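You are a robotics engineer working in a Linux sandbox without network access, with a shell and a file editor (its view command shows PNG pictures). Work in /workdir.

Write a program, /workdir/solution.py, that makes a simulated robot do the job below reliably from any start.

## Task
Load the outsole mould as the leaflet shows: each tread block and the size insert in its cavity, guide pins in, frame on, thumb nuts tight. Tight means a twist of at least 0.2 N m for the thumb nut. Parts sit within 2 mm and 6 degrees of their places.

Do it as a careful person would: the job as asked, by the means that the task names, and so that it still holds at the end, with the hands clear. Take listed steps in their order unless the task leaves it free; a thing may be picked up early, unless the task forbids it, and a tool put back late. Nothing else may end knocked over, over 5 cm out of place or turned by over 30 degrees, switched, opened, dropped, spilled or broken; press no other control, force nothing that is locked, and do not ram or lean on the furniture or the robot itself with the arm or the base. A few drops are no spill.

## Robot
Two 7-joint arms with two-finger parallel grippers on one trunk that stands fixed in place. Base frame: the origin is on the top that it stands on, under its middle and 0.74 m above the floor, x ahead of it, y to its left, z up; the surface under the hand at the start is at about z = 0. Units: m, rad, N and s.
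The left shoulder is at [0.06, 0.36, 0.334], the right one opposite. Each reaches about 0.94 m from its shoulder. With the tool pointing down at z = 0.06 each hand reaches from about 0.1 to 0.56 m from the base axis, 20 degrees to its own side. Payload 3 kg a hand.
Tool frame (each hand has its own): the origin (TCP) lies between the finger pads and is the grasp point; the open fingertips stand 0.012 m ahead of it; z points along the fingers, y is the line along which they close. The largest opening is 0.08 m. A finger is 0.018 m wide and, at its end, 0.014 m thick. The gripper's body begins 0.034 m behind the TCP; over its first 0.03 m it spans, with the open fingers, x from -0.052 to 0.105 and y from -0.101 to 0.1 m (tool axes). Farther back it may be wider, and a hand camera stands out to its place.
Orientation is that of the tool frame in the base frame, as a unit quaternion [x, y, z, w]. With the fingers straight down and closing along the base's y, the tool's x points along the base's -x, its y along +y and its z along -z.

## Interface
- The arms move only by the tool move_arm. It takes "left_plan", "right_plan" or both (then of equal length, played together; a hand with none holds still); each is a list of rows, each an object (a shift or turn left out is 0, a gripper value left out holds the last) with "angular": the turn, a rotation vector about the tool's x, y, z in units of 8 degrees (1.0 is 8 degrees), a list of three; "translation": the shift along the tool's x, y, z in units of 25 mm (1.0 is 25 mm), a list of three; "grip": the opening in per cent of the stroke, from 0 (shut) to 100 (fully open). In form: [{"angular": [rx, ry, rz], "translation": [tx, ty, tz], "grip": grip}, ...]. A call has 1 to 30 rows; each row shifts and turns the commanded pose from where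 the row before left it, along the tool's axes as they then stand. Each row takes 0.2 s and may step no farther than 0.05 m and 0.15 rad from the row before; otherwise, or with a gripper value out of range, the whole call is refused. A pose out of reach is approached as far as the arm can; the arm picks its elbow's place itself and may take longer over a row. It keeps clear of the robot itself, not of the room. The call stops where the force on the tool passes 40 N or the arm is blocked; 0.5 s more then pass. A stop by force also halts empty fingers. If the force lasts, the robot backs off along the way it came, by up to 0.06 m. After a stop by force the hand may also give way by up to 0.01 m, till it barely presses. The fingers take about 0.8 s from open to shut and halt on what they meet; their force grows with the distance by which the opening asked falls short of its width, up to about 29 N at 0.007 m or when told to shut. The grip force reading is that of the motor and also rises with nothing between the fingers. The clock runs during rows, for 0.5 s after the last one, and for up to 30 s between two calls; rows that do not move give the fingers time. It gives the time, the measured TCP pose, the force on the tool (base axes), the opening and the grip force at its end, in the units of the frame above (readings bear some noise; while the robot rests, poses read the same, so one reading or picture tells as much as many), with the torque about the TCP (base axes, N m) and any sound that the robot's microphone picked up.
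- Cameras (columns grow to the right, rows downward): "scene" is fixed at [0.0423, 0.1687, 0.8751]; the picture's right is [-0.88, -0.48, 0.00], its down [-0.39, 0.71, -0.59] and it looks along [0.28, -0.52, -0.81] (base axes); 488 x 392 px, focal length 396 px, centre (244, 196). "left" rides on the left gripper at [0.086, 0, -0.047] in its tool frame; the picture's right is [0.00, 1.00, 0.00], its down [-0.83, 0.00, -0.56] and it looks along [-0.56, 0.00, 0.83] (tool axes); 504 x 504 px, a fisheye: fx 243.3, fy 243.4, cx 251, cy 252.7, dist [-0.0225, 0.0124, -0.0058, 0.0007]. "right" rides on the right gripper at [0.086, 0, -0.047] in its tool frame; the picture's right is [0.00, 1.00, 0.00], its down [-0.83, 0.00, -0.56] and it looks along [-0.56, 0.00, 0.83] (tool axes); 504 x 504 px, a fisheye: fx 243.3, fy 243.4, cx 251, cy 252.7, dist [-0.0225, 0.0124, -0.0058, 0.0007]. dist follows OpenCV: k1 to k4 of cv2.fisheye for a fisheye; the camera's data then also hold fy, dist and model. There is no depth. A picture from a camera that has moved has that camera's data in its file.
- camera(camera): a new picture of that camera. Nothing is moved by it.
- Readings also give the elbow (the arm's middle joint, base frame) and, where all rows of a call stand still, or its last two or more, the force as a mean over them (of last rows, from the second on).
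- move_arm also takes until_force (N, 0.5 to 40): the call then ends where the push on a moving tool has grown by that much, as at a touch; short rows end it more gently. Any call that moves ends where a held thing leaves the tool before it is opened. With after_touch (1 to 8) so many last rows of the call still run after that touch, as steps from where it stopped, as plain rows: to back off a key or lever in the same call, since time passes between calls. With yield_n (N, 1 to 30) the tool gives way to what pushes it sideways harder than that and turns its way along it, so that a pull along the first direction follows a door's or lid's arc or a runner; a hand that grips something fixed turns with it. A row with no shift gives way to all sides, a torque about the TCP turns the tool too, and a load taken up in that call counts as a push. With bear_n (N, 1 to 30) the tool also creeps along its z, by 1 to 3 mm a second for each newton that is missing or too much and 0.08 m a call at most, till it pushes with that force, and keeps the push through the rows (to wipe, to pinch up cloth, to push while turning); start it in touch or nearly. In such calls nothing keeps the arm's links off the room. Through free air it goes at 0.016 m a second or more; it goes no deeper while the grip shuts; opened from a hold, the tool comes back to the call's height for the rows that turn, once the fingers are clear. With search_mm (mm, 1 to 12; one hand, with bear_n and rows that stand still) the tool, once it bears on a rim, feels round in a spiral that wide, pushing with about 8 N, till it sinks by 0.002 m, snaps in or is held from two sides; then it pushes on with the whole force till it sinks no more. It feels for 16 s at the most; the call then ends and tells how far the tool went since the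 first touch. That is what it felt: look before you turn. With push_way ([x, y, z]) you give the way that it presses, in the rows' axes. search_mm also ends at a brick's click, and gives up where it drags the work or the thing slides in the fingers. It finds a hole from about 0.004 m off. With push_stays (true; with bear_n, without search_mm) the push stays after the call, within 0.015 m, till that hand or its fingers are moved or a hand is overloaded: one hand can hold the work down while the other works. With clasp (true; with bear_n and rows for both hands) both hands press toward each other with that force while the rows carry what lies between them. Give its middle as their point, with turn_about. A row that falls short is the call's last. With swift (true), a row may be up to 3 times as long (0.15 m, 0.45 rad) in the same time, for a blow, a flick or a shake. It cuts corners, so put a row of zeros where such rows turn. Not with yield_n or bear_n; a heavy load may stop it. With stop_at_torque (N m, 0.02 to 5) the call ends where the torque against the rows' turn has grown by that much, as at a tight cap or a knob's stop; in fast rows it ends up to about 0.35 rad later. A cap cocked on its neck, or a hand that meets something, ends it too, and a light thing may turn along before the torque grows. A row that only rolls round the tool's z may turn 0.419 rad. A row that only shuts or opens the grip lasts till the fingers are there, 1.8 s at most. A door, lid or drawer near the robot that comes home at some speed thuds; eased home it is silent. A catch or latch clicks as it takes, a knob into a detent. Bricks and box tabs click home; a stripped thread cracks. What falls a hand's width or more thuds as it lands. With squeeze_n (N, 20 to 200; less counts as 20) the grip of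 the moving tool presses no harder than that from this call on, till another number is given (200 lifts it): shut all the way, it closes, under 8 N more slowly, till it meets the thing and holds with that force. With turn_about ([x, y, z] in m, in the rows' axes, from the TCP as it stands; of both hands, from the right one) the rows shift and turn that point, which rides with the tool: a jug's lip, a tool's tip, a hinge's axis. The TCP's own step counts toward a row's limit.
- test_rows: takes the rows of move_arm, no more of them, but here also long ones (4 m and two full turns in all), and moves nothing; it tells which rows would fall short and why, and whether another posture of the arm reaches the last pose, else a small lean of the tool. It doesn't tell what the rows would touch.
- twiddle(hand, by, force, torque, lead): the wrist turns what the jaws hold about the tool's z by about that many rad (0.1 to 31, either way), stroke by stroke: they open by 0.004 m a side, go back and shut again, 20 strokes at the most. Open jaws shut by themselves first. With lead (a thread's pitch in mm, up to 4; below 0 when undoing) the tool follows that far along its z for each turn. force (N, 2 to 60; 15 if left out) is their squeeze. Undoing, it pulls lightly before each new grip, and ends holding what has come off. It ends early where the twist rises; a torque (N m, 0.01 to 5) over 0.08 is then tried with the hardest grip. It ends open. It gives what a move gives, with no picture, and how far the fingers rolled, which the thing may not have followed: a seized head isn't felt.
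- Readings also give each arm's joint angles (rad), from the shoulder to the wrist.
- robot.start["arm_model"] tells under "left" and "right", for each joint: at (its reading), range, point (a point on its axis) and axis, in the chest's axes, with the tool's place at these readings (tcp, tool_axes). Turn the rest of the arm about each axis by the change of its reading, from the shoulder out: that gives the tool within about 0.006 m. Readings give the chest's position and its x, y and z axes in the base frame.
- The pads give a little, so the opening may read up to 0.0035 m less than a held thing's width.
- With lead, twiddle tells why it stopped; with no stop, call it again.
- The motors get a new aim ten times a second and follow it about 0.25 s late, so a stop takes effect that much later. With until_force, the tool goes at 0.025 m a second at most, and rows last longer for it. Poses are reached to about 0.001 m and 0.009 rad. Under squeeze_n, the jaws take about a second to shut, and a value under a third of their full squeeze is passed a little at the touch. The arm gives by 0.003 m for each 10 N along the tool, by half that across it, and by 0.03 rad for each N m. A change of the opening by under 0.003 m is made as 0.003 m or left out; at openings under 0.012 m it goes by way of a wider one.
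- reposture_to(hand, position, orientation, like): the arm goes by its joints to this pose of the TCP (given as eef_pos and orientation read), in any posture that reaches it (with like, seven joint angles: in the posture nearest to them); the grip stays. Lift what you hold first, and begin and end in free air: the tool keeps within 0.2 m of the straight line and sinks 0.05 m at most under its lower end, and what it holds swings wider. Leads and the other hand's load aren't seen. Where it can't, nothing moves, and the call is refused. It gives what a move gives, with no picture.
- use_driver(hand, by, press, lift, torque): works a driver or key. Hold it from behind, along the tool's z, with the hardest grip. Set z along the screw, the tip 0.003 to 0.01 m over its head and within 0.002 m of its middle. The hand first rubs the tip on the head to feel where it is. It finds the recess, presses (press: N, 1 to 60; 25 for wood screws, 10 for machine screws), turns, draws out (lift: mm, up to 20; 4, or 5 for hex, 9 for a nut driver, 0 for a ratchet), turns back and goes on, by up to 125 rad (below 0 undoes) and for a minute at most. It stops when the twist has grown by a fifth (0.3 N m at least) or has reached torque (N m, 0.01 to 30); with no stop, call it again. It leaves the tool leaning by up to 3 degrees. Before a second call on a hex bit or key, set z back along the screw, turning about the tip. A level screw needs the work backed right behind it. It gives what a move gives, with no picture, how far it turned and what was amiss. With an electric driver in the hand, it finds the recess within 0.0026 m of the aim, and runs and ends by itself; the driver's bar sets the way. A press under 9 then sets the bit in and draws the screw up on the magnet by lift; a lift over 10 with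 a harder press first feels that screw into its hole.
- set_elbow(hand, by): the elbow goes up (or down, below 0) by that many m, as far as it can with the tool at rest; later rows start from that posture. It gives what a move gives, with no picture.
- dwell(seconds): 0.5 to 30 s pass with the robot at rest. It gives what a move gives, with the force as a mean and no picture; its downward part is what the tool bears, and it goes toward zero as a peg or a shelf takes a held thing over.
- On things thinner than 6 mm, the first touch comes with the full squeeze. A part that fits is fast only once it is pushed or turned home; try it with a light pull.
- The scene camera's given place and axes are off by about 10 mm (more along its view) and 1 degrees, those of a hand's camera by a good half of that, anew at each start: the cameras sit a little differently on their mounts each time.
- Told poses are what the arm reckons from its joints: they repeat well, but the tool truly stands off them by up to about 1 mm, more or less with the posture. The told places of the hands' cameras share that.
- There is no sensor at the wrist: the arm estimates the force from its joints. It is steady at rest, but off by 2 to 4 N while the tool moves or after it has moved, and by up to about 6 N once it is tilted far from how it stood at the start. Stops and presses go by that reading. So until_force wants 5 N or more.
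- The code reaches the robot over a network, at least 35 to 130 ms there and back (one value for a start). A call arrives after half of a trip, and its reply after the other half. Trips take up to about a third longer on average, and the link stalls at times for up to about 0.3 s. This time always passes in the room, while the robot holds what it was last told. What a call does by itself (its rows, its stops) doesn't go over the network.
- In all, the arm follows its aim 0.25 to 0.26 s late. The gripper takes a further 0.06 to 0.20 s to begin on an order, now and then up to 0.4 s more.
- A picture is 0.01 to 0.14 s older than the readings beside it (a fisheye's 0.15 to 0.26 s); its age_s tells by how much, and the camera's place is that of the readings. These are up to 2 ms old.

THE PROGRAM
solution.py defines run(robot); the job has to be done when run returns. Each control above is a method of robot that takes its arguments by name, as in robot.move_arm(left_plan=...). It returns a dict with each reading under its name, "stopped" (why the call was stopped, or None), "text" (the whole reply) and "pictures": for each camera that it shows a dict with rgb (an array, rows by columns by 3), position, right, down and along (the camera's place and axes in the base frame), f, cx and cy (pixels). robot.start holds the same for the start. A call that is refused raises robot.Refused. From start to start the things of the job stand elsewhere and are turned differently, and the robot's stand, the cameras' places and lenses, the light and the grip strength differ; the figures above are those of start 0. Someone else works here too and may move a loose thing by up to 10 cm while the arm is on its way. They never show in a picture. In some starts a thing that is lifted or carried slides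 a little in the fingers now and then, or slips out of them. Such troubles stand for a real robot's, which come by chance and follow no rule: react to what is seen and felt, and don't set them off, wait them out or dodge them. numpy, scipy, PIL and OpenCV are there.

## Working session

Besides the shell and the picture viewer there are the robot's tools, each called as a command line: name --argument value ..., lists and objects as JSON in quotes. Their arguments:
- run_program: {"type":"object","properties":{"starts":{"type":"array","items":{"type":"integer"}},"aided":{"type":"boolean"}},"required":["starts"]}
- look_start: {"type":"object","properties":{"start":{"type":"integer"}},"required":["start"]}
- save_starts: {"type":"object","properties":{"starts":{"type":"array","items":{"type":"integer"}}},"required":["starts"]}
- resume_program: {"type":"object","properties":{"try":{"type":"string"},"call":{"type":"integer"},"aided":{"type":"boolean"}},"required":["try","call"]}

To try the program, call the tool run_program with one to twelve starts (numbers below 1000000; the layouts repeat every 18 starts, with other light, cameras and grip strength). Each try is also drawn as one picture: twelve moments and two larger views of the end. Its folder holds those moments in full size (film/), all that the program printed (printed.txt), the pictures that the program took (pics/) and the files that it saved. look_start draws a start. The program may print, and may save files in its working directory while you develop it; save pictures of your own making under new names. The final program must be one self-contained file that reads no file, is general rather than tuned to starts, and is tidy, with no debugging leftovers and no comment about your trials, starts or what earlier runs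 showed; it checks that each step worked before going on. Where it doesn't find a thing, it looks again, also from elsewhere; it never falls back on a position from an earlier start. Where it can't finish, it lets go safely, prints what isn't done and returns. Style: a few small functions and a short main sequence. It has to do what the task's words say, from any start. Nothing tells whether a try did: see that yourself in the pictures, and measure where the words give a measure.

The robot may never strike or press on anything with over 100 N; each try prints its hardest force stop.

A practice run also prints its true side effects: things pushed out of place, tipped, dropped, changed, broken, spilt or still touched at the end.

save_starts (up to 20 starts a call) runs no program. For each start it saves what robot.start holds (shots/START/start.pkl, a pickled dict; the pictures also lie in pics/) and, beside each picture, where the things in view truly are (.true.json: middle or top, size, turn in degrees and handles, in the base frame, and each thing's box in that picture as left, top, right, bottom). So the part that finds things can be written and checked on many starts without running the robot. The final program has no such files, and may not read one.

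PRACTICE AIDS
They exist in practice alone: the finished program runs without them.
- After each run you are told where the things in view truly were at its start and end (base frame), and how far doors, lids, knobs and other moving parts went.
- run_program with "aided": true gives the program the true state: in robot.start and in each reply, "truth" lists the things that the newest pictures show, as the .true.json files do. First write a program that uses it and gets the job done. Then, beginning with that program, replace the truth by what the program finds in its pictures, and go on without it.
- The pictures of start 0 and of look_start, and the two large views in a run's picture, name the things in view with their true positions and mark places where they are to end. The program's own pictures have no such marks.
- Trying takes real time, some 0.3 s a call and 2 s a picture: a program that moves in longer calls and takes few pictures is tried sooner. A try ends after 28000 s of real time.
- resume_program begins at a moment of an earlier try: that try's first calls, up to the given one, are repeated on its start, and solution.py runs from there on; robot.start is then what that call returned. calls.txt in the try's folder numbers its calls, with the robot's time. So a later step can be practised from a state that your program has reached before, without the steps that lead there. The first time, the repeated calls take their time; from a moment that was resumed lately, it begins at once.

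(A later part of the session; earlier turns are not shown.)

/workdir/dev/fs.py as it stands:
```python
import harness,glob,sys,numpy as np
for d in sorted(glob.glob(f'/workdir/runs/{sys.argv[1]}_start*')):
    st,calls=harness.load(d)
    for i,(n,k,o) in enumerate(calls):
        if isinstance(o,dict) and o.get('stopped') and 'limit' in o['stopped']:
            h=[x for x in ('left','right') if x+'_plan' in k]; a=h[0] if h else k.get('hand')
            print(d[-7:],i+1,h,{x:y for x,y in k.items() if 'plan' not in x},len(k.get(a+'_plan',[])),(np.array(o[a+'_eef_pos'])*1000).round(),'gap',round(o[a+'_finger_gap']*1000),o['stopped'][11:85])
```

run_program --starts '[121,124,140,141,142,143,144,145,146,147,148,149]' --aided true

```text
start 121: the program ran to its end; ended at 1131 s after 617 calls; force stops 1, the hardest at 40 N; side effects: none; picture: runs/039_start121/film.png
truly, at the start (base frame, m): orange tread block middle [0.371, -0.245, 0.01], turned -97.0 degrees; black tread block middle [0.335, -0.317, 0.01], turned -177.0 degrees; grey tread block middle [0.399, -0.338, 0.01], turned -17.0 degrees; grey tread block middle [0.221, -0.296, 0.01], turned 150.0 degrees; black tread block middle [0.216, 0.239, 0.01], turned 83.0 degrees; black tread block middle [-0.019, 0.143, 0.01], turned -82.0 degrees; orange tread block middle [0.129, 0.015, 0.01], turned 32.0 degrees; grey tread block middle [0.568, -0.38, 0.01], turned -111.0 degrees; black tread block middle [0.411, 0.173, 0.01], turned -78.0 degrees; black tread block middle [0.293, 0.159, 0.01], turned 10.0 degrees; orange tread block middle [0.119, -0.207, 0.01], turned 70.0 degrees; brass size insert middle [0.24, 0.177, 0.008], turned 7.0 degrees; blue mould frame middle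 [0.418, -0.05, 0.016], turned -90.0 degrees; guide pin middle [0.468, 0.242, 0.027], turned 90.0 degrees; guide pin middle [0.468, -0.342, 0.027], turned 90.0 degrees; thumb nut middle [0.323, 0.168, 0.009], turned -119.0 degrees
truly, at the end (base frame, m): orange tread block middle [0.25, -0.164, 0.024], turned -90.0 degrees; black tread block middle [0.225, -0.134, 0.024], turned -90.0 degrees; grey tread block middle [0.267, -0.132, 0.024], turned -90.0 degrees; grey tread block middle [0.223, -0.098, 0.024], turned -90.0 degrees; black tread block middle [0.267, -0.099, 0.024], turned -90.0 degrees; black tread block middle [0.225, -0.06, 0.024], turned -90.0 degrees; orange tread block middle [0.264, -0.06, 0.024], turned -90.0 degrees; grey tread block middle [0.229, 0.02, 0.024], turned -90.0 degrees; black tread block middle [0.261, 0.019, 0.024], turned -90.0 degrees; black tread block middle [0.227, 0.057, 0.024], turned -90.0 degrees; orange tread block middle [0.261, 0.057, 0.024], turned -90.0 degrees; brass size insert middle [0.242, -0.02, 0.022], turned -90.0 degrees; blue mould frame middle [0.246, -0.05, 0.024], turned -90.0 degrees; guide pin middle [0.296, 0.08, 0.026], turned -130.0 degrees; guide pin middle [0.195, -0.185, 0.026], turned 38.0 degrees; thumb nut middle [0.301, -0.045, 0.037], turned 175.0 degrees
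end call 613 t 1124
Not done: nothing
 real 1770 s, in calls 1472 s

start 124: the program ran to its end; ended at 1114 s after 621 calls; force stops 4, the hardest at 40 N; side effects: none; picture: runs/039_start124/film.png
truly, at the start (base frame, m): orange tread block middle [0.118, -0.076, 0.01], turned -71.0 degrees; black tread block middle [0.308, -0.413, 0.01], turned 68.0 degrees; grey tread block middle [0.048, -0.141, 0.01], turned -81.0 degrees; grey tread block middle [0.295, -0.34, 0.01], turned 150.0 degrees; black tread block middle [0.368, 0.172, 0.01], turned -171.0 degrees; orange tread block middle [0.296, 0.205, 0.01], turned -23.0 degrees; grey tread block middle [0.36, -0.262, 0.01], turned -70.0 degrees; black tread block middle [0.431, 0.298, 0.01], turned -154.0 degrees; orange tread block middle [0.204, -0.346, 0.01], turned 134.0 degrees; brass size insert middle [0.526, 0.304, 0.008], turned 122.0 degrees; blue mould frame middle [0.418, -0.05, 0.016], turned -90.0 degrees; guide pin middle [0.468, 0.242, 0.027], turned 90.0 degrees; guide pin middle [0.468, -0.342, 0.027], turned 90.0 degrees; thumb nut middle [0.339, -0.078, 0.013], turned -90.0 degrees; thumb nut middle [0.432, -0.068, 0.009], turned 152.0 degrees; leaflet middle [0.597, -0.05, 0.133], turned -90.0 degrees
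truly, at the end (base frame, m): orange tread block middle [0.25, -0.164, 0.024], turned -90.0 degrees; black tread block middle [0.224, -0.133, 0.024], turned -90.0 degrees; grey tread block middle [0.266, -0.132, 0.024], turned -90.0 degrees; grey tread block middle [0.224, -0.098, 0.024], turned -90.0 degrees; black tread block middle [0.268, -0.099, 0.024], turned -90.0 degrees; black tread block middle [0.225, -0.06, 0.024], turned -90.0 degrees; orange tread block middle [0.264, -0.061, 0.024], turned -90.0 degrees; grey tread block middle [0.228, 0.02, 0.024], turned -90.0 degrees; black tread block middle [0.261, 0.019, 0.024], turned -90.0 degrees; black tread block middle [0.227, 0.057, 0.024], turned -90.0 degrees; orange tread block middle [0.26, 0.058, 0.024], turned -90.0 degrees; brass size insert middle [0.242, -0.02, 0.022], turned -90.0 degrees; blue mould frame middle [0.245, -0.05, 0.024], turned -90.0 degrees; guide pin middle [0.296, 0.08, 0.026], turned -130.0 degrees; guide pin middle [0.195, -0.185, 0.026], turned 30.0 degrees; thumb nut middle [0.189, -0.005, 0.037], turned -132.0 degrees
end call 617 t 1107
Not done: nothing
 real 1744 s, in calls 1425 s

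start 140: the program ran to its end; ended at 1445 s after 842 calls; force stops 0; side effects: none; picture: runs/039_start140/film.png
truly, at the start (base frame, m): orange tread block middle [0.589, -0.705, 0.01], turned -120.0 degrees; black tread block middle [0.143, -0.511, 0.01], turned 171.0 degrees; grey tread block middle [0.354, -0.651, 0.01], turned -121.0 degrees; grey tread block middle [0.356, -0.578, 0.01], turned 134.0 degrees; black tread block middle [0.261, -0.059, 0.01], turned -176.0 degrees; black tread block middle [0.111, -0.014, 0.01], turned -101.0 degrees; orange tread block middle [0.176, -0.079, 0.01], turned -176.0 degrees; grey tread block middle [0.54, -0.614, 0.01], turned 145.0 degrees; black tread block middle [0.288, -0.126, 0.01], turned 96.0 degrees; black tread block middle [0.358, -0.116, 0.01], turned 148.0 degrees; orange tread block middle [0.111, -0.66, 0.01], turned 115.0 degrees; brass size insert middle [0.126, -0.139, 0.008], turned 5.0 degrees; blue mould frame middle [0.418, -0.35, 0.016], turned -90.0 degrees; guide pin middle [0.468, -0.058, 0.027], turned 90.0 degrees; guide pin middle [0.468, -0.642, 0.027], turned 90.0 degrees; thumb nut middle [0.392, -0.158, 0.009], turned -20.0 degrees
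truly, at the end (base frame, m): orange tread block middle [0.251, -0.464, 0.024], turned -90.0 degrees; black tread block middle [0.225, -0.433, 0.024], turned -90.0 degrees; grey tread block middle [0.268, -0.432, 0.024], turned -90.0 degrees; grey tread block middle [0.223, -0.398, 0.024], turned -90.0 degrees; black tread block middle [0.268, -0.399, 0.024], turned -90.0 degrees; black tread block middle [0.224, -0.36, 0.024], turned -90.0 degrees; orange tread block middle [0.264, -0.36, 0.024], turned -90.0 degrees; grey tread block middle [0.228, -0.28, 0.024], turned -90.0 degrees; black tread block middle [0.26, -0.28, 0.024], turned -90.0 degrees; black tread block middle [0.228, -0.243, 0.024], turned -90.0 degrees; orange tread block middle [0.261, -0.242, 0.024], turned -90.0 degrees; brass size insert middle [0.242, -0.32, 0.022], turned -90.0 degrees; blue mould frame middle [0.245, -0.35, 0.024], turned -90.0 degrees; guide pin middle [0.296, -0.22, 0.026], turned 10.0 degrees; guide pin middle [0.195, -0.485, 0.026], turned 128.0 degrees; thumb nut middle [0.189, -0.305, 0.037], turned 66.0 degrees
end call 837 t 1437
Not done: nothing
 real 2272 s, in calls 2017 s

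start 141: the program ran to its end; ended at 1178 s after 648 calls; force stops 0; side effects: none; picture: runs/039_start141/film.png
truly, at the start (base frame, m): orange tread block middle [0.482, -0.555, 0.01], turned -98.0 degrees; grey tread block middle [0.288, -0.474, 0.01], turned -158.0 degrees; black tread block middle [0.154, -0.235, 0.01], turned 137.0 degrees; black tread block middle [0.303, 0.031, 0.01], turned 23.0 degrees; orange tread block middle [0.063, 0.129, 0.01], turned -10.0 degrees; grey tread block middle [0.388, -0.542, 0.01], turned 16.0 degrees; black tread block middle [0.182, 0.085, 0.01], turned -96.0 degrees; black tread block middle [0.404, -0.002, 0.01], turned -166.0 degrees; orange tread block middle [0.335, -0.408, 0.01], turned 1.0 degrees; brass size insert middle [0.056, -0.141, 0.008], turned 45.0 degrees; blue mould frame middle [0.412, -0.202, 0.016], turned -90.0 degrees; guide pin middle [0.468, 0.092, 0.027], turned 90.0 degrees; guide pin middle [0.468, -0.492, 0.027], turned 90.0 degrees; thumb nut middle [0.275, 0.098, 0.009], turned 141.0 degrees; thumb nut middle [0.277, -0.51, 0.009], turned 120.0 degrees; card tube middle [0.335, -0.633, 0.08], turned 90.0 degrees
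truly, at the end (base frame, m): orange tread block middle [0.25, -0.314, 0.024], turned -90.0 degrees; black tread block middle [0.225, -0.283, 0.024], turned -90.0 degrees; grey tread block middle [0.267, -0.282, 0.024], turned -90.0 degrees; grey tread block middle [0.223, -0.248, 0.024], turned -90.0 degrees; black tread block middle [0.268, -0.249, 0.024], turned -90.0 degrees; black tread block middle [0.224, -0.21, 0.024], turned -90.0 degrees; orange tread block middle [0.264, -0.21, 0.024], turned -90.0 degrees; grey tread block middle [0.228, -0.13, 0.024], turned -90.0 degrees; black tread block middle [0.26, -0.131, 0.024], turned -90.0 degrees; black tread block middle [0.228, -0.093, 0.024], turned -90.0 degrees; orange tread block middle [0.261, -0.093, 0.024], turned -90.0 degrees; brass size insert middle [0.242, -0.17, 0.022], turned -90.0 degrees; blue mould frame middle [0.246, -0.2, 0.024], turned -90.0 degrees; guide pin middle [0.296, -0.07, 0.026], turned 151.0 degrees; guide pin middle [0.195, -0.335, 0.026], turned 129.0 degrees; thumb nut middle [0.189, -0.155, 0.037], turned -2.0 degrees
end call 643 t 1168
Not done: nothing
 real 1744 s, in calls 1499 s

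start 142: the program ran to its end; ended at 1221 s after 676 calls; force stops 1, the hardest at 40 N; side effects: none; picture: runs/039_start142/film.png
truly, at the start (base frame, m): orange tread block middle [0.118, -0.076, 0.01], turned -71.0 degrees; black tread block middle [0.308, -0.413, 0.01], turned 68.0 degrees; grey tread block middle [0.048, -0.141, 0.01], turned -81.0 degrees; grey tread block middle [0.295, -0.34, 0.01], turned 150.0 degrees; black tread block middle [0.211, 0.177, 0.01], turned -152.0 degrees; black tread block middle [0.368, 0.172, 0.01], turned -171.0 degrees; orange tread block middle [0.296, 0.205, 0.01], turned -23.0 degrees; grey tread block middle [0.36, -0.262, 0.01], turned -70.0 degrees; black tread block middle [0.009, 0.11, 0.01], turned 85.0 degrees; black tread block middle [0.431, 0.298, 0.01], turned -154.0 degrees; orange tread block middle [0.204, -0.346, 0.01], turned 134.0 degrees; brass size insert middle [0.526, 0.304, 0.008], turned 122.0 degrees; blue mould frame middle [0.418, -0.05, 0.016], turned -90.0 degrees; guide pin middle [0.468, 0.242, 0.027], turned 90.0 degrees; guide pin middle [0.468, -0.342, 0.027], turned 90.0 degrees; thumb nut middle [0.339, -0.078, 0.013], turned -90.0 degrees
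truly, at the end (base frame, m): orange tread block middle [0.25, -0.163, 0.024], turned -90.0 degrees; black tread block middle [0.224, -0.134, 0.024], turned -90.0 degrees; grey tread block middle [0.267, -0.132, 0.024], turned -90.0 degrees; grey tread block middle [0.223, -0.098, 0.024], turned -90.0 degrees; black tread block middle [0.267, -0.099, 0.024], turned -90.0 degrees; black tread block middle [0.224, -0.06, 0.024], turned -90.0 degrees; orange tread block middle [0.263, -0.061, 0.024], turned -90.0 degrees; grey tread block middle [0.228, 0.02, 0.024], turned -90.0 degrees; black tread block middle [0.26, 0.019, 0.024], turned -90.0 degrees; black tread block middle [0.227, 0.057, 0.024], turned -90.0 degrees; orange tread block middle [0.261, 0.058, 0.024], turned -90.0 degrees; brass size insert middle [0.242, -0.02, 0.022], turned -90.0 degrees; blue mould frame middle [0.246, -0.05, 0.024], turned -90.0 degrees; guide pin middle [0.296, 0.08, 0.026], turned -129.0 degrees; guide pin middle [0.195, -0.185, 0.026], turned 30.0 degrees; thumb nut middle [0.189, -0.005, 0.037], turned 14.0 degrees
end call 672 t 1214
Not done: nothing
 real 1939 s, in calls 1604 s

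start 143: the program ran to its end; ended at 1340 s after 779 calls; force stops 1, the hardest at 40 N; side effects: none; picture: runs/039_start143/film.png
truly, at the start (base frame, m): orange tread block middle [0.07, -0.6, 0.01], turned 161.0 degrees; black tread block middle [0.246, -0.569, 0.01], turned -42.0 degrees; grey tread block middle [0.37, -0.586, 0.01], turned 36.0 degrees; grey tread block middle [0.297, -0.701, 0.01], turned -159.0 degrees; black tread block middle [0.303, -0.136, 0.01], turned -115.0 degrees; orange tread block middle [0.216, -0.046, 0.01], turned 105.0 degrees; grey tread block middle [0.069, -0.519, 0.01], turned 15.0 degrees; black tread block middle [0.554, -0.076, 0.01], turned 135.0 degrees; black tread block middle [0.625, -0.021, 0.01], turned -74.0 degrees; orange tread block middle [0.366, -0.659, 0.01], turned -117.0 degrees; brass size insert middle [0.321, -0.06, 0.008], turned -27.0 degrees; blue mould frame middle [0.418, -0.35, 0.016], turned -90.0 degrees; guide pin middle [0.468, -0.058, 0.027], turned 90.0 degrees; guide pin middle [0.468, -0.642, 0.027], turned 90.0 degrees; thumb nut middle [0.392, -0.157, 0.009], turned 59.0 degrees; thumb nut middle [0.398, -0.568, 0.009], turned -62.0 degrees
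truly, at the end (base frame, m): orange tread block middle [0.25, -0.464, 0.024], turned -90.0 degrees; black tread block middle [0.225, -0.434, 0.024], turned -90.0 degrees; grey tread block middle [0.268, -0.432, 0.024], turned -90.0 degrees; grey tread block middle [0.224, -0.397, 0.024], turned -90.0 degrees; black tread block middle [0.267, -0.399, 0.024], turned -90.0 degrees; black tread block middle [0.224, -0.36, 0.024], turned -90.0 degrees; orange tread block middle [0.263, -0.361, 0.024], turned -90.0 degrees; grey tread block middle [0.228, -0.28, 0.024], turned -90.0 degrees; black tread block middle [0.26, -0.28, 0.024], turned -90.0 degrees; black tread block middle [0.227, -0.243, 0.024], turned -90.0 degrees; orange tread block middle [0.26, -0.242, 0.024], turned -90.0 degrees; brass size insert middle [0.242, -0.32, 0.022], turned -90.0 degrees; blue mould frame middle [0.246, -0.349, 0.024], turned -90.0 degrees; guide pin middle [0.296, -0.22, 0.026], turned -30.0 degrees; guide pin middle [0.195, -0.485, 0.026], turned 130.0 degrees; thumb nut middle [0.189, -0.305, 0.037], turned 147.0 degrees
end call 774 t 1331
Not done: nothing
 real 2087 s, in calls 1874 s

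start 144: the program ran to its end; ended at 1346 s after 774 calls; force stops 0; side effects: none; picture: runs/039_start144/film.png
truly, at the start (base frame, m): orange tread block middle [0.38, -0.573, 0.01], turned 76.0 degrees; black tread block middle [0.081, -0.514, 0.01], turned 163.0 degrees; grey tread block middle [0.197, -0.658, 0.01], turned 34.0 degrees; grey tread block middle [0.343, -0.686, 0.01], turned 33.0 degrees; black tread block middle [0.241, -0.119, 0.01], turned 176.0 degrees; black tread block middle [0.143, -0.068, 0.01], turned -166.0 degrees; orange tread block middle [0.529, -0.017, 0.01], turned -140.0 degrees; grey tread block middle [0.063, -0.651, 0.01], turned 11.0 degrees; black tread block middle [0.115, -0.148, 0.01], turned -99.0 degrees; black tread block middle [0.374, -0.107, 0.01], turned -118.0 degrees; orange tread block middle [0.571, -0.644, 0.01], turned 82.0 degrees; brass size insert middle [0.312, -0.09, 0.008], turned -124.0 degrees; blue mould frame middle [0.418, -0.35, 0.016], turned -90.0 degrees; guide pin middle [0.468, -0.058, 0.027], turned 90.0 degrees; guide pin middle [0.468, -0.642, 0.027], turned 90.0 degrees; thumb nut middle [0.181, -0.147, 0.009], turned -23.0 degrees
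truly, at the end (base frame, m): orange tread block middle [0.25, -0.465, 0.024], turned -90.0 degrees; black tread block middle [0.225, -0.434, 0.024], turned -91.0 degrees; grey tread block middle [0.267, -0.433, 0.024], turned -90.0 degrees; grey tread block middle [0.223, -0.398, 0.024], turned -90.0 degrees; black tread block middle [0.268, -0.399, 0.024], turned -90.0 degrees; black tread block middle [0.225, -0.36, 0.024], turned -90.0 degrees; orange tread block middle [0.264, -0.361, 0.024], turned -90.0 degrees; grey tread block middle [0.228, -0.28, 0.024], turned -90.0 degrees; black tread block middle [0.261, -0.281, 0.024], turned -90.0 degrees; black tread block middle [0.227, -0.243, 0.024], turned -90.0 degrees; orange tread block middle [0.26, -0.242, 0.024], turned -90.0 degrees; brass size insert middle [0.242, -0.32, 0.022], turned -90.0 degrees; blue mould frame middle [0.245, -0.35, 0.024], turned -90.0 degrees; guide pin middle [0.296, -0.22, 0.026], turned 10.0 degrees; guide pin middle [0.195, -0.485, 0.026], turned 145.0 degrees; thumb nut middle [0.301, -0.345, 0.037], turned 32.0 degrees
end call 769 t 1337
Not done: nothing
 real 2050 s, in calls 1823 s

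start 145: the program ran to its end; ended at 1519 s after 843 calls; force stops 0; side effects: none; picture: runs/039_start145/film.png
truly, at the start (base frame, m): orange tread block middle [0.129, -0.643, 0.01], turned 180.0 degrees; black tread block middle [0.535, -0.649, 0.01], turned -82.0 degrees; grey tread block middle [0.34, -0.609, 0.01], turned -117.0 degrees; grey tread block middle [0.259, -0.572, 0.01], turned -93.0 degrees; black tread block middle [0.081, -0.198, 0.01], turned -142.0 degrees; black tread block middle [0.293, -0.115, 0.01], turned -60.0 degrees; orange tread block middle [0.384, -0.041, 0.01], turned -125.0 degrees; grey tread block middle [0.407, -0.651, 0.01], turned -84.0 degrees; black tread block middle [0.179, -0.049, 0.01], turned -141.0 degrees; black tread block middle [0.377, -0.137, 0.01], turned 118.0 degrees; orange tread block middle [0.119, -0.56, 0.01], turned -37.0 degrees; brass size insert middle [0.434, -0.163, 0.008], turned -3.0 degrees; blue mould frame middle [0.418, -0.35, 0.016], turned -90.0 degrees; guide pin middle [0.468, -0.058, 0.027], turned 90.0 degrees; guide pin middle [0.468, -0.642, 0.027], turned 90.0 degrees; thumb nut middle [0.555, -0.026, 0.009], turned 145.0 degrees
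truly, at the end (base frame, m): orange tread block middle [0.249, -0.464, 0.024], turned -90.0 degrees; black tread block middle [0.225, -0.434, 0.024], turned -90.0 degrees; grey tread block middle [0.267, -0.432, 0.024], turned -90.0 degrees; grey tread block middle [0.223, -0.398, 0.024], turned -89.0 degrees; black tread block middle [0.268, -0.399, 0.024], turned -90.0 degrees; black tread block middle [0.224, -0.36, 0.024], turned -90.0 degrees; orange tread block middle [0.264, -0.361, 0.024], turned -91.0 degrees; grey tread block middle [0.228, -0.28, 0.024], turned -91.0 degrees; black tread block middle [0.261, -0.281, 0.024], turned -90.0 degrees; black tread block middle [0.227, -0.243, 0.024], turned -90.0 degrees; orange tread block middle [0.26, -0.242, 0.024], turned -90.0 degrees; brass size insert middle [0.242, -0.32, 0.022], turned -90.0 degrees; blue mould frame middle [0.246, -0.35, 0.024], turned -90.0 degrees; guide pin middle [0.296, -0.22, 0.026], turned 10.0 degrees; guide pin middle [0.195, -0.485, 0.026], turned 129.0 degrees; thumb nut middle [0.189, -0.305, 0.037], turned 135.0 degrees
end call 838 t 1509
Not done: nothing
 real 2419 s, in calls 2139 s

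start 146: the program ran to its end; ended at 1436 s after 837 calls; force stops 0; side effects: none; picture: runs/039_start146/film.png
truly, at the start (base frame, m): orange tread block middle [0.393, -0.561, 0.01], turned -152.0 degrees; black tread block middle [0.415, -0.686, 0.01], turned -68.0 degrees; grey tread block middle [0.082, -0.668, 0.01], turned 180.0 degrees; grey tread block middle [0.056, -0.588, 0.01], turned -104.0 degrees; black tread block middle [0.136, -0.019, 0.01], turned 139.0 degrees; black tread block middle [0.222, -0.1, 0.01], turned 51.0 degrees; orange tread block middle [0.323, -0.015, 0.01], turned -20.0 degrees; grey tread block middle [0.24, -0.609, 0.01], turned -144.0 degrees; black tread block middle [0.13, -0.14, 0.01], turned -99.0 degrees; black tread block middle [0.402, -0.138, 0.01], turned -134.0 degrees; orange tread block middle [0.126, -0.579, 0.01], turned -145.0 degrees; brass size insert middle [0.129, -0.226, 0.008], turned 74.0 degrees; blue mould frame middle [0.412, -0.353, 0.016], turned -90.0 degrees; guide pin middle [0.468, -0.058, 0.027], turned 90.0 degrees; guide pin middle [0.468, -0.642, 0.027], turned 90.0 degrees; thumb nut middle [0.417, -0.243, 0.013], turned -4.0 degrees
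truly, at the end (base frame, m): orange tread block middle [0.25, -0.464, 0.024], turned -90.0 degrees; black tread block middle [0.225, -0.433, 0.024], turned -90.0 degrees; grey tread block middle [0.268, -0.432, 0.024], turned -90.0 degrees; grey tread block middle [0.224, -0.397, 0.024], turned -90.0 degrees; black tread block middle [0.268, -0.399, 0.024], turned -90.0 degrees; black tread block middle [0.224, -0.359, 0.024], turned -90.0 degrees; orange tread block middle [0.264, -0.361, 0.024], turned -90.0 degrees; grey tread block middle [0.229, -0.279, 0.024], turned -90.0 degrees; black tread block middle [0.26, -0.281, 0.024], turned -90.0 degrees; black tread block middle [0.228, -0.243, 0.024], turned -90.0 degrees; orange tread block middle [0.261, -0.242, 0.024], turned -90.0 degrees; brass size insert middle [0.242, -0.32, 0.022], turned -90.0 degrees; blue mould frame middle [0.245, -0.351, 0.024], turned -90.0 degrees; guide pin middle [0.296, -0.22, 0.026], turned 9.0 degrees; guide pin middle [0.196, -0.485, 0.026], turned 147.0 degrees; thumb nut middle [0.189, -0.305, 0.037], turned 43.0 degrees
end call 832 t 1426
Not done: nothing
 real 2138 s, in calls 1896 s

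start 147: the program ran to its end; ended at 1111 s after 592 calls; force stops 1, the hardest at 40 N; side effects: none; picture: runs/039_start147/film.png
truly, at the start (base frame, m): orange tread block middle [0.223, -0.336, 0.01], turned 74.0 degrees; black tread block middle [0.382, -0.385, 0.01], turned -30.0 degrees; grey tread block middle [0.038, -0.126, 0.01], turned 64.0 degrees; grey tread block middle [0.583, -0.388, 0.01], turned -84.0 degrees; black tread block middle [0.129, -0.128, 0.01], turned -106.0 degrees; black tread block middle [0.383, 0.187, 0.01], turned -22.0 degrees; orange tread block middle [0.531, 0.289, 0.01], turned -13.0 degrees; grey tread block middle [0.134, -0.239, 0.01], turned 31.0 degrees; black tread block middle [0.118, 0.063, 0.01], turned -108.0 degrees; black tread block middle [0.294, 0.158, 0.01], turned 159.0 degrees; orange tread block middle [0.622, -0.305, 0.01], turned -176.0 degrees; brass size insert middle [0.211, 0.184, 0.008], turned 13.0 degrees; blue mould frame middle [0.413, -0.048, 0.016], turned -91.0 degrees; guide pin middle [0.468, 0.242, 0.027], turned 90.0 degrees; guide pin middle [0.468, -0.342, 0.027], turned 90.0 degrees; thumb nut middle [0.157, 0.205, 0.009], turned 169.0 degrees
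truly, at the end (base frame, m): orange tread block middle [0.25, -0.164, 0.024], turned -90.0 degrees; black tread block middle [0.225, -0.134, 0.024], turned -90.0 degrees; grey tread block middle [0.267, -0.132, 0.024], turned -90.0 degrees; grey tread block middle [0.223, -0.098, 0.024], turned -90.0 degrees; black tread block middle [0.267, -0.099, 0.024], turned -90.0 degrees; black tread block middle [0.224, -0.06, 0.024], turned -90.0 degrees; orange tread block middle [0.263, -0.061, 0.024], turned -90.0 degrees; grey tread block middle [0.229, 0.02, 0.024], turned -90.0 degrees; black tread block middle [0.261, 0.019, 0.024], turned -90.0 degrees; black tread block middle [0.227, 0.057, 0.024], turned -90.0 degrees; orange tread block middle [0.26, 0.058, 0.024], turned -90.0 degrees; brass size insert middle [0.242, -0.02, 0.022], turned -90.0 degrees; blue mould frame middle [0.246, -0.05, 0.024], turned -90.0 degrees; guide pin middle [0.296, 0.08, 0.026], turned -130.0 degrees; guide pin middle [0.195, -0.185, 0.026], turned 30.0 degrees; thumb nut middle [0.189, -0.005, 0.037], turned -94.0 degrees
end call 588 t 1103
Not done: nothing
 real 1783 s, in calls 1476 s

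start 148: the program ran to its end; ended at 1261 s after 675 calls; force stops 0; side effects: none; picture: runs/039_start148/film.png
truly, at the start (base frame, m): orange tread block middle [0.543, -0.452, 0.01], turned 118.0 degrees; black tread block middle [0.182, -0.416, 0.01], turned -64.0 degrees; grey tread block middle [0.373, -0.444, 0.01], turned -93.0 degrees; grey tread block middle [0.293, -0.415, 0.01], turned 30.0 degrees; black tread block middle [0.1, -0.072, 0.01], turned -79.0 degrees; black tread block middle [0.12, 0.028, 0.01], turned 24.0 degrees; orange tread block middle [0.308, 0.14, 0.01], turned -152.0 degrees; grey tread block middle [0.092, -0.203, 0.01], turned -7.0 degrees; black tread block middle [0.22, 0.084, 0.01], turned -102.0 degrees; black tread block middle [0.411, 0.104, 0.01], turned 0.0 degrees; orange tread block middle [0.147, -0.492, 0.01], turned 33.0 degrees; brass size insert middle [0.524, 0.172, 0.008], turned -128.0 degrees; blue mould frame middle [0.418, -0.15, 0.016], turned -90.0 degrees; guide pin middle [0.468, 0.142, 0.027], turned 90.0 degrees; guide pin middle [0.468, -0.442, 0.027], turned 90.0 degrees; thumb nut middle [0.423, -0.086, 0.013], turned 7.0 degrees
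truly, at the end (base frame, m): orange tread block middle [0.25, -0.264, 0.024], turned -90.0 degrees; black tread block middle [0.225, -0.234, 0.024], turned -90.0 degrees; grey tread block middle [0.267, -0.233, 0.024], turned -90.0 degrees; grey tread block middle [0.223, -0.198, 0.024], turned -90.0 degrees; black tread block middle [0.268, -0.199, 0.024], turned -90.0 degrees; black tread block middle [0.224, -0.16, 0.024], turned -90.0 degrees; orange tread block middle [0.263, -0.161, 0.024], turned -90.0 degrees; grey tread block middle [0.229, -0.08, 0.024], turned -90.0 degrees; black tread block middle [0.26, -0.081, 0.024], turned -90.0 degrees; black tread block middle [0.227, -0.043, 0.024], turned -90.0 degrees; orange tread block middle [0.261, -0.042, 0.024], turned -90.0 degrees; brass size insert middle [0.242, -0.12, 0.022], turned -90.0 degrees; blue mould frame middle [0.246, -0.15, 0.024], turned -90.0 degrees; guide pin middle [0.296, -0.02, 0.026], turned 108.0 degrees; guide pin middle [0.195, -0.285, 0.026], turned 130.0 degrees; thumb nut middle [0.189, -0.105, 0.037], turned -139.0 degrees
end call 670 t 1253
Not done: nothing
 real 2027 s, in calls 1671 s

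start 149: the program ran to its end; ended at 1261 s after 694 calls; force stops 0; side effects: none; picture: runs/039_start149/film.png
truly, at the start (base frame, m): orange tread block middle [0.385, -0.407, 0.01], turned 63.0 degrees; black tread block middle [0.266, -0.252, 0.01], turned 74.0 degrees; grey tread block middle [0.09, -0.02, 0.01], turned 160.0 degrees; grey tread block middle [0.083, -0.094, 0.01], turned 47.0 degrees; black tread block middle [0.041, 0.18, 0.01], turned 20.0 degrees; black tread block middle [0.306, 0.184, 0.01], turned -63.0 degrees; orange tread block middle [0.191, 0.189, 0.01], turned 6.0 degrees; grey tread block middle [0.36, -0.311, 0.01], turned 150.0 degrees; black tread block middle [0.156, 0.267, 0.01], turned -100.0 degrees; black tread block middle [0.386, 0.169, 0.01], turned 67.0 degrees; orange tread block middle [0.164, -0.265, 0.01], turned 167.0 degrees; brass size insert middle [0.333, 0.274, 0.008], turned 63.0 degrees; blue mould frame middle [0.405, -0.045, 0.016], turned -89.0 degrees; guide pin middle [0.468, 0.242, 0.027], turned 90.0 degrees; guide pin middle [0.468, -0.342, 0.027], turned 90.0 degrees; thumb nut middle [0.276, 0.182, 0.012], turned -63.0 degrees
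truly, at the end (base frame, m): orange tread block middle [0.25, -0.164, 0.024], turned -90.0 degrees; black tread block middle [0.225, -0.133, 0.024], turned -90.0 degrees; grey tread block middle [0.267, -0.132, 0.024], turned -90.0 degrees; grey tread block middle [0.223, -0.098, 0.024], turned -90.0 degrees; black tread block middle [0.267, -0.099, 0.024], turned -90.0 degrees; black tread block middle [0.224, -0.06, 0.024], turned -90.0 degrees; orange tread block middle [0.263, -0.061, 0.024], turned -90.0 degrees; grey tread block middle [0.229, 0.02, 0.024], turned -90.0 degrees; black tread block middle [0.26, 0.019, 0.024], turned -90.0 degrees; black tread block middle [0.227, 0.057, 0.024], turned -90.0 degrees; orange tread block middle [0.26, 0.057, 0.024], turned -90.0 degrees; brass size insert middle [0.242, -0.02, 0.022], turned -90.0 degrees; blue mould frame middle [0.246, -0.05, 0.024], turned -90.0 degrees; guide pin middle [0.296, 0.08, 0.026], turned -135.0 degrees; guide pin middle [0.195, -0.185, 0.026], turned -47.0 degrees; thumb nut middle [0.189, -0.005, 0.037], turned -29.0 degrees
end call 690 t 1253
Not done: nothing
 real 1944 s, in calls 1653 s
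```

```bash
cd /workdir; cp -r src src_039; for d in runs/039_*; do echo "== $d: $(grep -E '^[a-z].*: |SLIP' $d/log.txt | grep -v 'Not done' | cut -c1-70 | tr '\n' ';')"; done; cd dev; cat torq.py; python3 torq.py 039; python3 fs.py 039
```

```text
== runs/039_start121: near waist block: it is not where it was seen;near waist block: it does not go in;   SLIP at [-101. -102.   91.] call 241;
== runs/039_start124:    SLIP at [-355.  280.   95.] call 63;size insert: it slipped out of the left hand;
== runs/039_start140: near breast block: the left arm falls short;near thumb nut: the left arm falls short;
== runs/039_start141: far front block: it is not where it was seen;
== runs/039_start142:    SLIP at [-339.  276.  191.] call 64;size insert: it slipped out of the left hand;   SLIP at [ 18. 141. 105.] call 401;far thumb nut: it slipped out of the left hand;
== runs/039_start143: 
== runs/039_start144: 
== runs/039_start145: size insert: it is not where it was seen;near ball block: it is not where it was seen;
== runs/039_start146: near heel block: it is not between the fingers;
== runs/039_start147: 
== runs/039_start148: far heel block: it is out of reach;
== runs/039_start149: far breast block: the right arm falls short;   SLIP at [ 99. -73. 131.] call 271;near ball block: it slipped out of the left hand;near ball block: the left arm finds no way;near ball block: the left arm finds no way;near ball block: the left arm finds no way;near ball block: the left arm finds no way;near ball block: the left arm finds no way;   SLIP at [137. 173.  78.] call 420;frame: it slipped out of the right hand;near thumb nut: it is not where it was seen;
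import glob,re,os,sys
rows=[]
for f in sorted(glob.glob(f'/workdir/runs/{sys.argv[1]}_start*/log.txt')):
    ev=[]
    for l in open(f):
        if l.startswith('   creep'):
            p=l.split(); ev.append((int(p[1]),p[2]=='True',float(p[3]),float(p[-1])))
        if l.startswith('   tight'):
            last=ev[-8:]
            rows.append((max(e[3] for e in last),sum(e[1] for e in last),max(e[2] for e in last),f[14:25],l.split()[-1],' '.join(f"{e[0]}{'S' if e[1] else ''}:{e[2]:.1f}:{e[3]:.2f}" for e in last[-7:])))
            ev=[]
print(len(rows))
for r in sorted(rows)[:20]: print(*r)
print(sorted(int(r[4]) for r in rows))
24
-0.09 3 0.0 039_start14 2205 180:0.0:-0.09 15:-0.4:-0.26 30:-0.4:-0.32 45:-0.4:-0.21 60S:-0.4:-0.27 15S:-0.3:-0.61 15S:-0.3:-0.68
0.17 2 0.8 039_start14 2250 180:0.0:-0.07 15:0.0:0.17 30:0.8:0.17 15:-0.7:-0.32 30S:-1.5:-0.09 15:-0.7:-0.25 30S:-1.1:-0.05
0.2 2 0.2 039_start14 2265 15S:0.0:-0.19 15:-1.2:0.20 30:0.2:0.06 15:-1.6:-0.32 30S:-0.5:-0.17 15:-1.4:-0.24 30:-0.4:0.02
0.21 0 1.1 039_start12 2280 30:1.1:0.11 15:-1.5:-0.11 30:-0.8:0.18 45:0.0:-0.16 15:-1.5:-0.13 30:-0.8:0.12 45:0.0:-0.04
0.23 3 0.2 039_start12 2250 180:0.0:0.23 15:0.0:0.16 30S:0.2:0.22 15:-0.3:0.02 30S:-1.6:-0.02 15:-0.3:-0.22 30S:-1.8:-0.09
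0.24 0 1.3 039_start14 2205 45:0.0:0.00 15:0.0:0.07 30:0.0:-0.11 45:0.3:0.11 15:1.3:0.18 15:1.0:-0.01 15:1.0:0.24
0.24 1 1.5 039_start14 2235 120:0.0:0.06 135:0.0:0.05 15:0.0:-0.09 30:0.0:0.09 45S:0.0:0.04 15:1.2:0.21 15:1.5:0.24
0.26 0 0.8 039_start14 2280 30:0.8:-0.02 15:-0.8:-0.19 30:-0.8:0.26 45:0.3:0.16 15:-0.8:-0.10 30:-0.8:0.14 45:0.3:-0.06
0.26 2 1.0 039_start14 2220 150:0.0:0.00 165:0.0:-0.14 180:0.0:0.04 15S:0.0:-0.48 15S:-1.0:0.12 15:0.0:0.26 30:1.0:0.20
0.27 0 0.9 039_start14 2280 30:0.9:0.27 15:-0.9:-0.14 30:-0.9:0.20 45:0.0:-0.18 15:-0.7:-0.11 30:-1.1:0.03 45:0.0:-0.15
0.29 0 0.8 039_start14 2250 45:0.0:-0.03 15:0.0:-0.21 30:0.0:0.08 45:0.5:0.29 15:0.8:0.06 15:0.8:-0.21 15:0.8:-0.18
0.32 1 1.0 039_start14 2265 15:0.0:0.14 30:1.0:0.32 15:-1.1:-0.26 30S:-1.6:0.11 15:-1.1:-0.20 30:-0.8:0.31 45:0.2:0.10
0.36 0 1.1 039_start14 2250 45:0.0:0.13 15:0.0:0.24 30:0.0:0.13 45:0.6:0.36 15:1.0:0.20 15:1.1:0.19 15:1.1:0.32
0.36 1 1.6 039_start14 2250 90:0.0:-0.16 105:0.0:-0.13 120:0.0:-0.04 135:0.0:0.24 150:0.7:0.36 165:1.6:0.28 15S:-0.2:0.29
0.37 2 0.4 039_start14 2250 180:0.0:-0.04 15:0.4:0.12 30:-0.3:-0.12 45:-1.3:0.21 60:-0.3:0.37 15S:-0.7:0.22 15S:-0.3:-0.16
0.37 2 1.7 039_start14 2265 15:0.0:0.31 30:0.3:0.37 45:1.7:0.06 15:-0.7:-0.13 30S:-1.7:-0.03 15:-0.7:-0.14 30S:-1.7:0.13
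0.4 0 1.3 039_start14 2250 45:0.0:0.07 60:0.0:0.25 75:1.3:0.39 15:-1.6:0.07 30:-0.4:0.30 15:-1.4:0.10 30:-0.4:0.40
0.4 1 1.0 039_start14 2265 15:0.0:0.28 30:0.0:0.40 45:1.0:0.29 15:0.5:0.15 30:-0.7:0.21 45S:-0.9:0.24 15:0.8:0.37
0.49 2 1.6 039_start14 2265 15:0.0:0.19 30:0.2:0.49 45:1.6:0.27 15:-0.7:-0.08 30S:-1.6:0.06 15:-0.7:-0.16 30S:-1.6:0.17
0.51 1 0.8 039_start14 2265 60:0.0:0.19 75:0.8:0.42 15:-0.4:0.05 30:-1.5:0.51 45:0.0:0.32 15:-0.4:-0.01 30S:-1.9:0.09
[2205, 2205, 2220, 2235, 2250, 2250, 2250, 2250, 2250, 2250, 2250, 2265, 2265, 2265, 2265, 2265, 2265, 2280, 2280, 2280, 2280, 2280, 2295, 2295]
tart121 397 ['left'] {'until_force': 11} 9 [245.  92.  41.] gap 1 row 8 (left hand): the force on the tool passed its limit at 40 N (the rea
tart124 119 ['left'] {'until_force': 11} 8 [261.  65.  47.] gap 0 row 8 (left hand): the force on the tool passed its limit at 40 N (the rea
tart124 212 ['right'] {'until_force': 11} 8 [263. -60.  46.] gap 0 row 8 (right hand): the force on the tool passed its limit at 40 N (the re
tart124 229 ['right'] {'until_force': 11} 9 [273. -97.  46.] gap 0 row 9 (right hand): the force on the tool passed its limit at 40 N (the re
tart124 385 ['right'] {'until_force': 11} 8 [ 249. -191.   43.] gap 0 row 8 (right hand): the force on the tool passed its limit at 40 N (the re
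tart142 672 ['right'] {'until_force': 11} 9 [190.  -5.  59.] gap 1 row 8 (right hand): the force on the tool passed its limit at 40 N (the re
tart143 424 ['right'] {'until_force': 11} 4 [ 304. -340.   60.] gap 24 row 4 (right hand): the force on the tool passed its limit at 40 N (the re
tart147 215 ['left'] {'until_force': 11} 8 [223. -60.  47.] gap 0 row 8 (left hand): the force on the tool passed its limit at 40 N (the rea
```

```bash
cd /workdir; grep -n -A42 "SLIP at \[ 99" runs/039_start149/log.txt | cut -c1-170; echo; grep -n -B4 -A14 "out of reach" runs/039_start148/log.txt | cut -c1-170; echo;  grep -n -B22 -A14 "does not go in" runs/039_start121/log.txt | cut -c1-170
```

```text
112:   SLIP at [ 99. -73. 131.] call 271
113-near ball block: it slipped out of the left hand
114-near ball block call 271 t 479
115-   noticed near ball block 0.91 [  33. -226.   10.] TRUE [-0.7 -0.5 -0.1] yaw -0 tilt 0
116-   relay near ball block left tilt 48 48 slant 0 0 width 10 1.9 0.7 1.4 
117-near ball block: the left arm finds no way
118-near ball block call 273 t 482
119-   relay near ball block left tilt 38 38 slant 0 0 width 10 1.5 2.0 0.4 
120-near ball block: the left arm finds no way
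121-near ball block call 273 t 482
122-   relay near ball block left tilt 48 48 slant 0 0 width 13 2.5 1.2 1.4 
123-near ball block: the left arm finds no way
124-near ball block call 273 t 482
125-   relay near ball block left tilt 48 48 slant 0 0 width 10 1.9 1.8 1.4 
126-near ball block: the left arm finds no way
127-near ball block call 273 t 482
128-   relay near ball block left tilt 48 48 slant 0 0 width 13 2.5 1.6 1.4 
129-near ball block: the left arm finds no way
130-near ball block call 273 t 482
131-   relay near ball block left tilt 38 38 slant 0 0 width 17 2.4 1.7 0.4 
132-   confirm near ball block 0.71 [0.1 -0.2 -0.0 | -0.0 0.0 0.2] TRUE [-0.5 -0.5  0. ] yaw -0 tilt 0
133-   grip 14.8 of 17.0 [0.5 0.3 -0.3 | 0.2 0.1 0.2]
134-near ball block call 285 t 524
135-   direct near ball block left tilt 0 0 slant 0 0 width 10 0.0 0.8 0.4 
136-   confirm near ball block 0.77 [0.0 1.3 -0.1 | -0.0 -0.1 -0.4] TRUE [-0.9 -0.4  0.1] yaw -1 tilt 0
137-   grip 9.0 of 10.0 [-0.0 -0.1 0.2 | 0.0 -0.1 0.1]
138-   mould 0.93 [-0.3 0.0 0.3 | -0.0 0.1 0.0]
139-   down -0.5 [0.2 -0.2 -0.5 | 0.1 -0.1 0.0] [-2.4  0.7  6.2] TRUE [-0.8 -0.7 -0.2] yaw -0 tilt 0
140-   height -0.7 tilt 0 [-0.2  0.7  5.9] TRUE [-0.8 -0.7 -0.2] yaw -0 tilt 0
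141-far front block call 302 t 551
142-   relay far front block left tilt 48 48 slant 0 0 width 10 1.9 1.0 0.8 
143-   confirm far front block 0.79 [0.1 0.1 0.1 | -0.0 0.0 0.1] TRUE [-0.  -1.1 -0.1] yaw -0 tilt 0
144-   grip 9.0 of 10.0 [-0.3 -0.2 0.3 | -0.0 -0.0 -0.1]
145-far front block call 316 t 575
146-   direct far front block left tilt 0 0 slant 0 0 width 10 0.0 0.7 0.4 
147-   confirm far front block 0.79 [-0.5 -0.8 -0.0 | 0.0 0.0 0.2] TRUE [-0.5 -0.4  0. ] yaw -0 tilt 0
148-   grip 9.0 of 10.0 [-0.3 -0.0 -0.1 | -0.1 0.0 0.1]
149-   mould 0.91 [0.1 -0.2 -0.0 | 0.1 0.0 -0.2]
150-   down -0.1 [-0.0 -0.1 -0.1 | 0.1 0.0 -0.1] [-1.2  0.8  4.7] TRUE [-0.2 -1.1  0.1] yaw 0 tilt 0
151-   height -0.4 tilt 0 [-1.4  2.5  7.2] TRUE [-0.2 -1.1  0.1] yaw 0 tilt 0
152-near front block call 334 t 602
153-   direct near front block left tilt 0 0 slant 0 0 width 10 0.0 0.4 0.7 
154-   confirm near front block 0.84 [-0.0 0.4 -0.1 | 0.1 -0.1 0.3] TRUE [-0.4 -0.8  0.1] yaw 0 tilt 0

36-   relay near front block right tilt 48 48 slant 0 0 width 16 2.5 1.3 0.4 
37-   confirm near front block 0.90 [0.2 2.5 -0.1 | 0.0 0.0 0.4] TRUE [-0.2  0.9  0.1] yaw -0 tilt 0
38-   grip 14.3 of 15.6 [-0.6 -0.1 -0.1 | 0.1 0.2 -0.1]
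39-far heel block call 81 t 189
40:far heel block: it is out of reach
41-far heel block call 81 t 189
42-   noticed far heel block 0.84 [344. -97.  10.] TRUE [ 0.4  1.9 -0.1] yaw -1 tilt 0
43-   relay far heel block right tilt 40 40 slant 0 0 width 70 3.6 3.3 0.4 
44-   confirm far heel block 0.88 [1.2 1.4 -0.1 | 0.0 -0.0 -0.2] TRUE [0.2 0.1 0.1] yaw -0 tilt 0
45-   grip 14.3 of 15.9 [-0.1 -0.3 -0.4 | 0.0 0.0 0.2]
46-far heel block call 99 t 272
47-   direct far heel block left tilt 12 12 slant 0 0 width 10 0.5 0.5 0.4 
48-   confirm far heel block 0.82 [-0.2 -0.8 -0.1 | -0.0 -0.0 -2.5] TRUE [0.9 0.8 0.1] yaw 0 tilt 0
49-   grip 9.2 of 10.0 [0.1 0.5 0.3 | 0.1 -0.1 -0.0]
50-   mould 0.85 [0.7 -0.2 0.8 | -0.0 -0.3 -0.1]
51-   down -0.4 [-0.6 0.4 -0.4 | 0.1 -0.1 0.0] [0.4 0.3 2. ] TRUE [ 1.6  0.7 -0.3] yaw 0 tilt 0
52-   height -1.2 tilt 12 [-0.2  1.2  7.5] TRUE [ 1.6  0.7 -0.3] yaw 0 tilt 0
53-far breast block call 118 t 302
54-   direct far breast block right tilt 0 0 slant 0 0 width 10 0.0 0.3 0.8 

78-   relay near waist block right tilt 15 15 slant 0 0 width 16 1.2 1.3 0.5 
79-   confirm near waist block 0.88 [-0.0 0.9 -0.3 | 0.0 0.0 -0.4] TRUE [-0.6  0.4  0.3] yaw 1 tilt 0
80-   grip 14.4 of 15.6 [0.1 -0.1 -0.4 | -0.2 -0.0 0.1]
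81-   REFUSED 193 reposture_to it found no way there; nothing moved
82-   REFUSED 194 reposture_to it found no way there; nothing moved
83-near waist block call 201 t 409
84-   direct near waist block right tilt 0 0 slant 0 0 width 16 0.3 0.7 1.0 
85-   confirm near waist block 0.87 [0.5 -0.6 -0.6 | -0.1 0.0 12.0] TRUE [ 0.3 -0.   0.6] yaw 0 tilt 0
86-near waist block: it is not where it was seen
87-near waist block call 204 t 416
88-   direct near waist block right tilt 0 0 slant 0 0 width 16 0.3 0.7 1.0 
89-   confirm near waist block 0.82 [-0.1 -0.4 -0.4 | -0.2 -0.0 -0.1] TRUE [-0.  -0.3  0.4] yaw 0 tilt 0
90-   grip 14.6 of 16.0 [0.1 -0.3 -0.5 | -0.0 0.0 -0.1]
91-   mould 0.83 [0.6 -1.2 -0.0 | -0.1 -0.1 -0.1]
92-   down 5.9 [-0.1 -0.9 5.9 | 0.0 -0.1 0.1] [-0.8 -1.   2.2] TRUE [0.5 0.4 1. ] yaw 0 tilt 4
93-   down 9.3 [-0.6 1.9 9.3 | 0.0 0.0 0.2] [-0.1  0.   2.4] TRUE [3.5 0.4 5. ] yaw 0 tilt 5
94-   down 5.9 [-0.6 -1.5 5.9 | 0.0 0.0 0.1] [ 0.  -0.1  1.5] TRUE [0.5 0.4 1. ] yaw 0 tilt 4
95-   down 6.3 [-1.9 -1.3 6.3 | 0.0 0.0 0.1] [-1.   0.2  2.5] TRUE [0.5 1.4 2. ] yaw 0 tilt 6
96-   down 6.3 [0.8 -0.6 6.3 | 0.0 -0.1 0.1] [-0.8 -0.5  3.8] TRUE [ 1.5 -0.6  2. ] yaw 0 tilt 6
97-   down 10.9 [-0.6 3.8 10.9 | 0.0 -0.1 0.2] [-1.2 -0.6  1.6] TRUE [6.5 1.4 7. ] yaw 1 tilt 11
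98-   down 10.7 [-0.6 -3.8 10.6 | 0.1 0.0 0.2] [2.2 0.7 1.3] TRUE [-1.5  0.4  7. ] yaw 1 tilt 6
99-   down 5.8 [-0.5 -1.1 5.8 | 0.0 0.0 0.1] [-1.4 -0.3  2.7] TRUE [0.5 0.4 2. ] yaw 1 tilt 6
100:near waist block: it does not go in
101-   SLIP at [-101. -102.   91.] call 241
102-near waist block call 241 t 468
103-   noticed near waist block 0.89 [-118.  -99.   10.] TRUE [-0.2  0.8  0.2] yaw 1 tilt 0
104-   direct near waist block right tilt 0 0 slant 0 0 width 10 0.0 0.5 1.1 
105-   confirm near waist block 0.82 [1.3 0.6 -0.4 | 0.1 -0.1 0.3] TRUE [-0.8 -0.4  0.4] yaw 1 tilt 0
106-   grip 9.1 of 10.0 [0.4 -0.7 0.2 | -0.2 0.2 0.1]
107-   mould 0.90 [1.2 -0.2 0.1 | 0.1 -0.1 -0.1]
108-   down -0.3 [-0.3 0.0 -0.3 | -0.0 -0.1 -0.2] [ 0.  -1.4  6.4] TRUE [-0.5  1.  -0.1] yaw 0 tilt 0
109-   height -0.0 tilt 0 [ 0.5 -0.7  3.5] TRUE [ 0.5  1.  -0.1] yaw 0 tilt 0
110-near ball block call 259 t 498
111-   direct near ball block left tilt 12 12 slant 0 0 width 16 0.8 0.5 0.6 
112-   confirm near ball block 0.81 [0.3 0.0 -0.2 | -0.1 -0.0 -0.3] TRUE [-0.4  0.3  0.2] yaw 0 tilt 0
113-   grip 14.6 of 16.0 [-0.3 0.0 -0.1 | -0.2 0.1 -0.2]
114-   mould 0.91 [1.0 -0.4 0.2 | -0.1 0.0 0.6]
```

```bash
cd /workdir; cat src/a_geometry.py | head -60; sed -n 1,200p dev/harness.py | grep -n -A22 "def checkpoint"
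```

```text
"""Load the outsole mould: size insert and tread blocks, guide pins, frame, thumb nuts."""
import contextlib
import copy
import functools
import itertools
from typing import NamedTuple

import cv2
import numpy as np
from scipy.ndimage import binary_fill_holes, maximum_filter
from scipy.optimize import least_squares
from scipy.sparse.csgraph import dijkstra
from scipy.spatial.transform import Rotation

MM = 0.001
X, Y, Z = np.eye(3)


class Trouble(Exception):
    """A step did not work out."""


# ---------------------------------------------------------------- geometry

def dot(a, b):
    return np.einsum("...i,...i", a, b)


def unit(v):
    return v / np.sqrt(dot(v, v) + 1e-24)[..., None]


def spin(axis, angle):
    """The rotation matrices about a unit axis for angles in rad."""
    K = np.array([[0, -axis[2], axis[1]], [axis[2], 0, -axis[0]], [-axis[1], axis[0], 0]])
    return np.eye(3) + np.multiply.outer(np.sin(angle), K) + np.multiply.outer(1 - np.cos(angle), K @ K)


def pose(R=np.eye(3), p=(0, 0, 0)):
    T = np.zeros(np.shape(R)[:-2] + (4, 4))
    T[..., :3, :3], T[..., :3, 3], T[..., 3, 3] = R, p, 1
    return T


def shift(x=0.0, y=0.0, z=0.0):
    return pose(p=(x, y, z))


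def turn(axis, degrees):
    return pose(spin(axis, np.radians(degrees)))


def nudge(six):
    """The pose for a shift and a rotation vector."""
    return pose(Rotation.from_rotvec(six[3:]).as_matrix(), six[:3])


def as_six(T):
    return np.append(T[:3, 3], Rotation.from_matrix(T[:3, :3]).as_rotvec())

31:def checkpoint(rec,cell):
32-    rec.states[rec.n]=state_of(cell); pickle.dump(rec.states,open(rec.dir+'/states.pkl','wb'))
33-def resumed(robot,r,main):
34-    d,n=open('/workdir/dev/resume.txt').read().split()[:2]; n=int(n); d='/workdir/runs/'+d
35-    st,calls=load(d); now=dict(robot.start); r.start=st; r._f.seek(0); r._f.truncate(); pickle.dump(st,r._f)
36-    for c in calls[:n]: pickle.dump(c,r._f)
37-    r.n=n; cell=main.Cell(r)
38-    for c in calls[:n]:
39-        if c[0]!='camera' and isinstance(c[2],dict): cell.readings.update(c[2])
40-    cell.readings.update(now); old=pickle.load(open(d+'/states.pkl','rb')); r.states={k:v for k,v in old.items() if k<=n}; restore(cell,old[n]); restore_overview(cell,old[n],calls,main); main.carry_on(cell)
41-def run(robot):
42-    shutil.copy('/workdir/dev/main.py','main_used.py')
43-    import main
44-    np.set_printoptions(precision=2,suppress=True,linewidth=200)
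45-    r=Rec(robot); t=time.time(); main.REC=r
46-    out=sys.stdout; sys.stdout=open('log.txt','w',buffering=1)
47-    try: main.run(r) if robot.start.get('clock',1)==0 else resumed(robot,r,main)
48-    except Exception: traceback.print_exc(file=sys.stdout)
49-    finally:
50-        sys.stdout.close(); sys.stdout=out
51-        print(''.join(open('log.txt').readlines()[-2:])[-300:],'real %.0f s, in calls %.0f s'%(time.time()-t,r.real))
52-class Refused(Exception): pass
53-class Done(BaseException): pass
```

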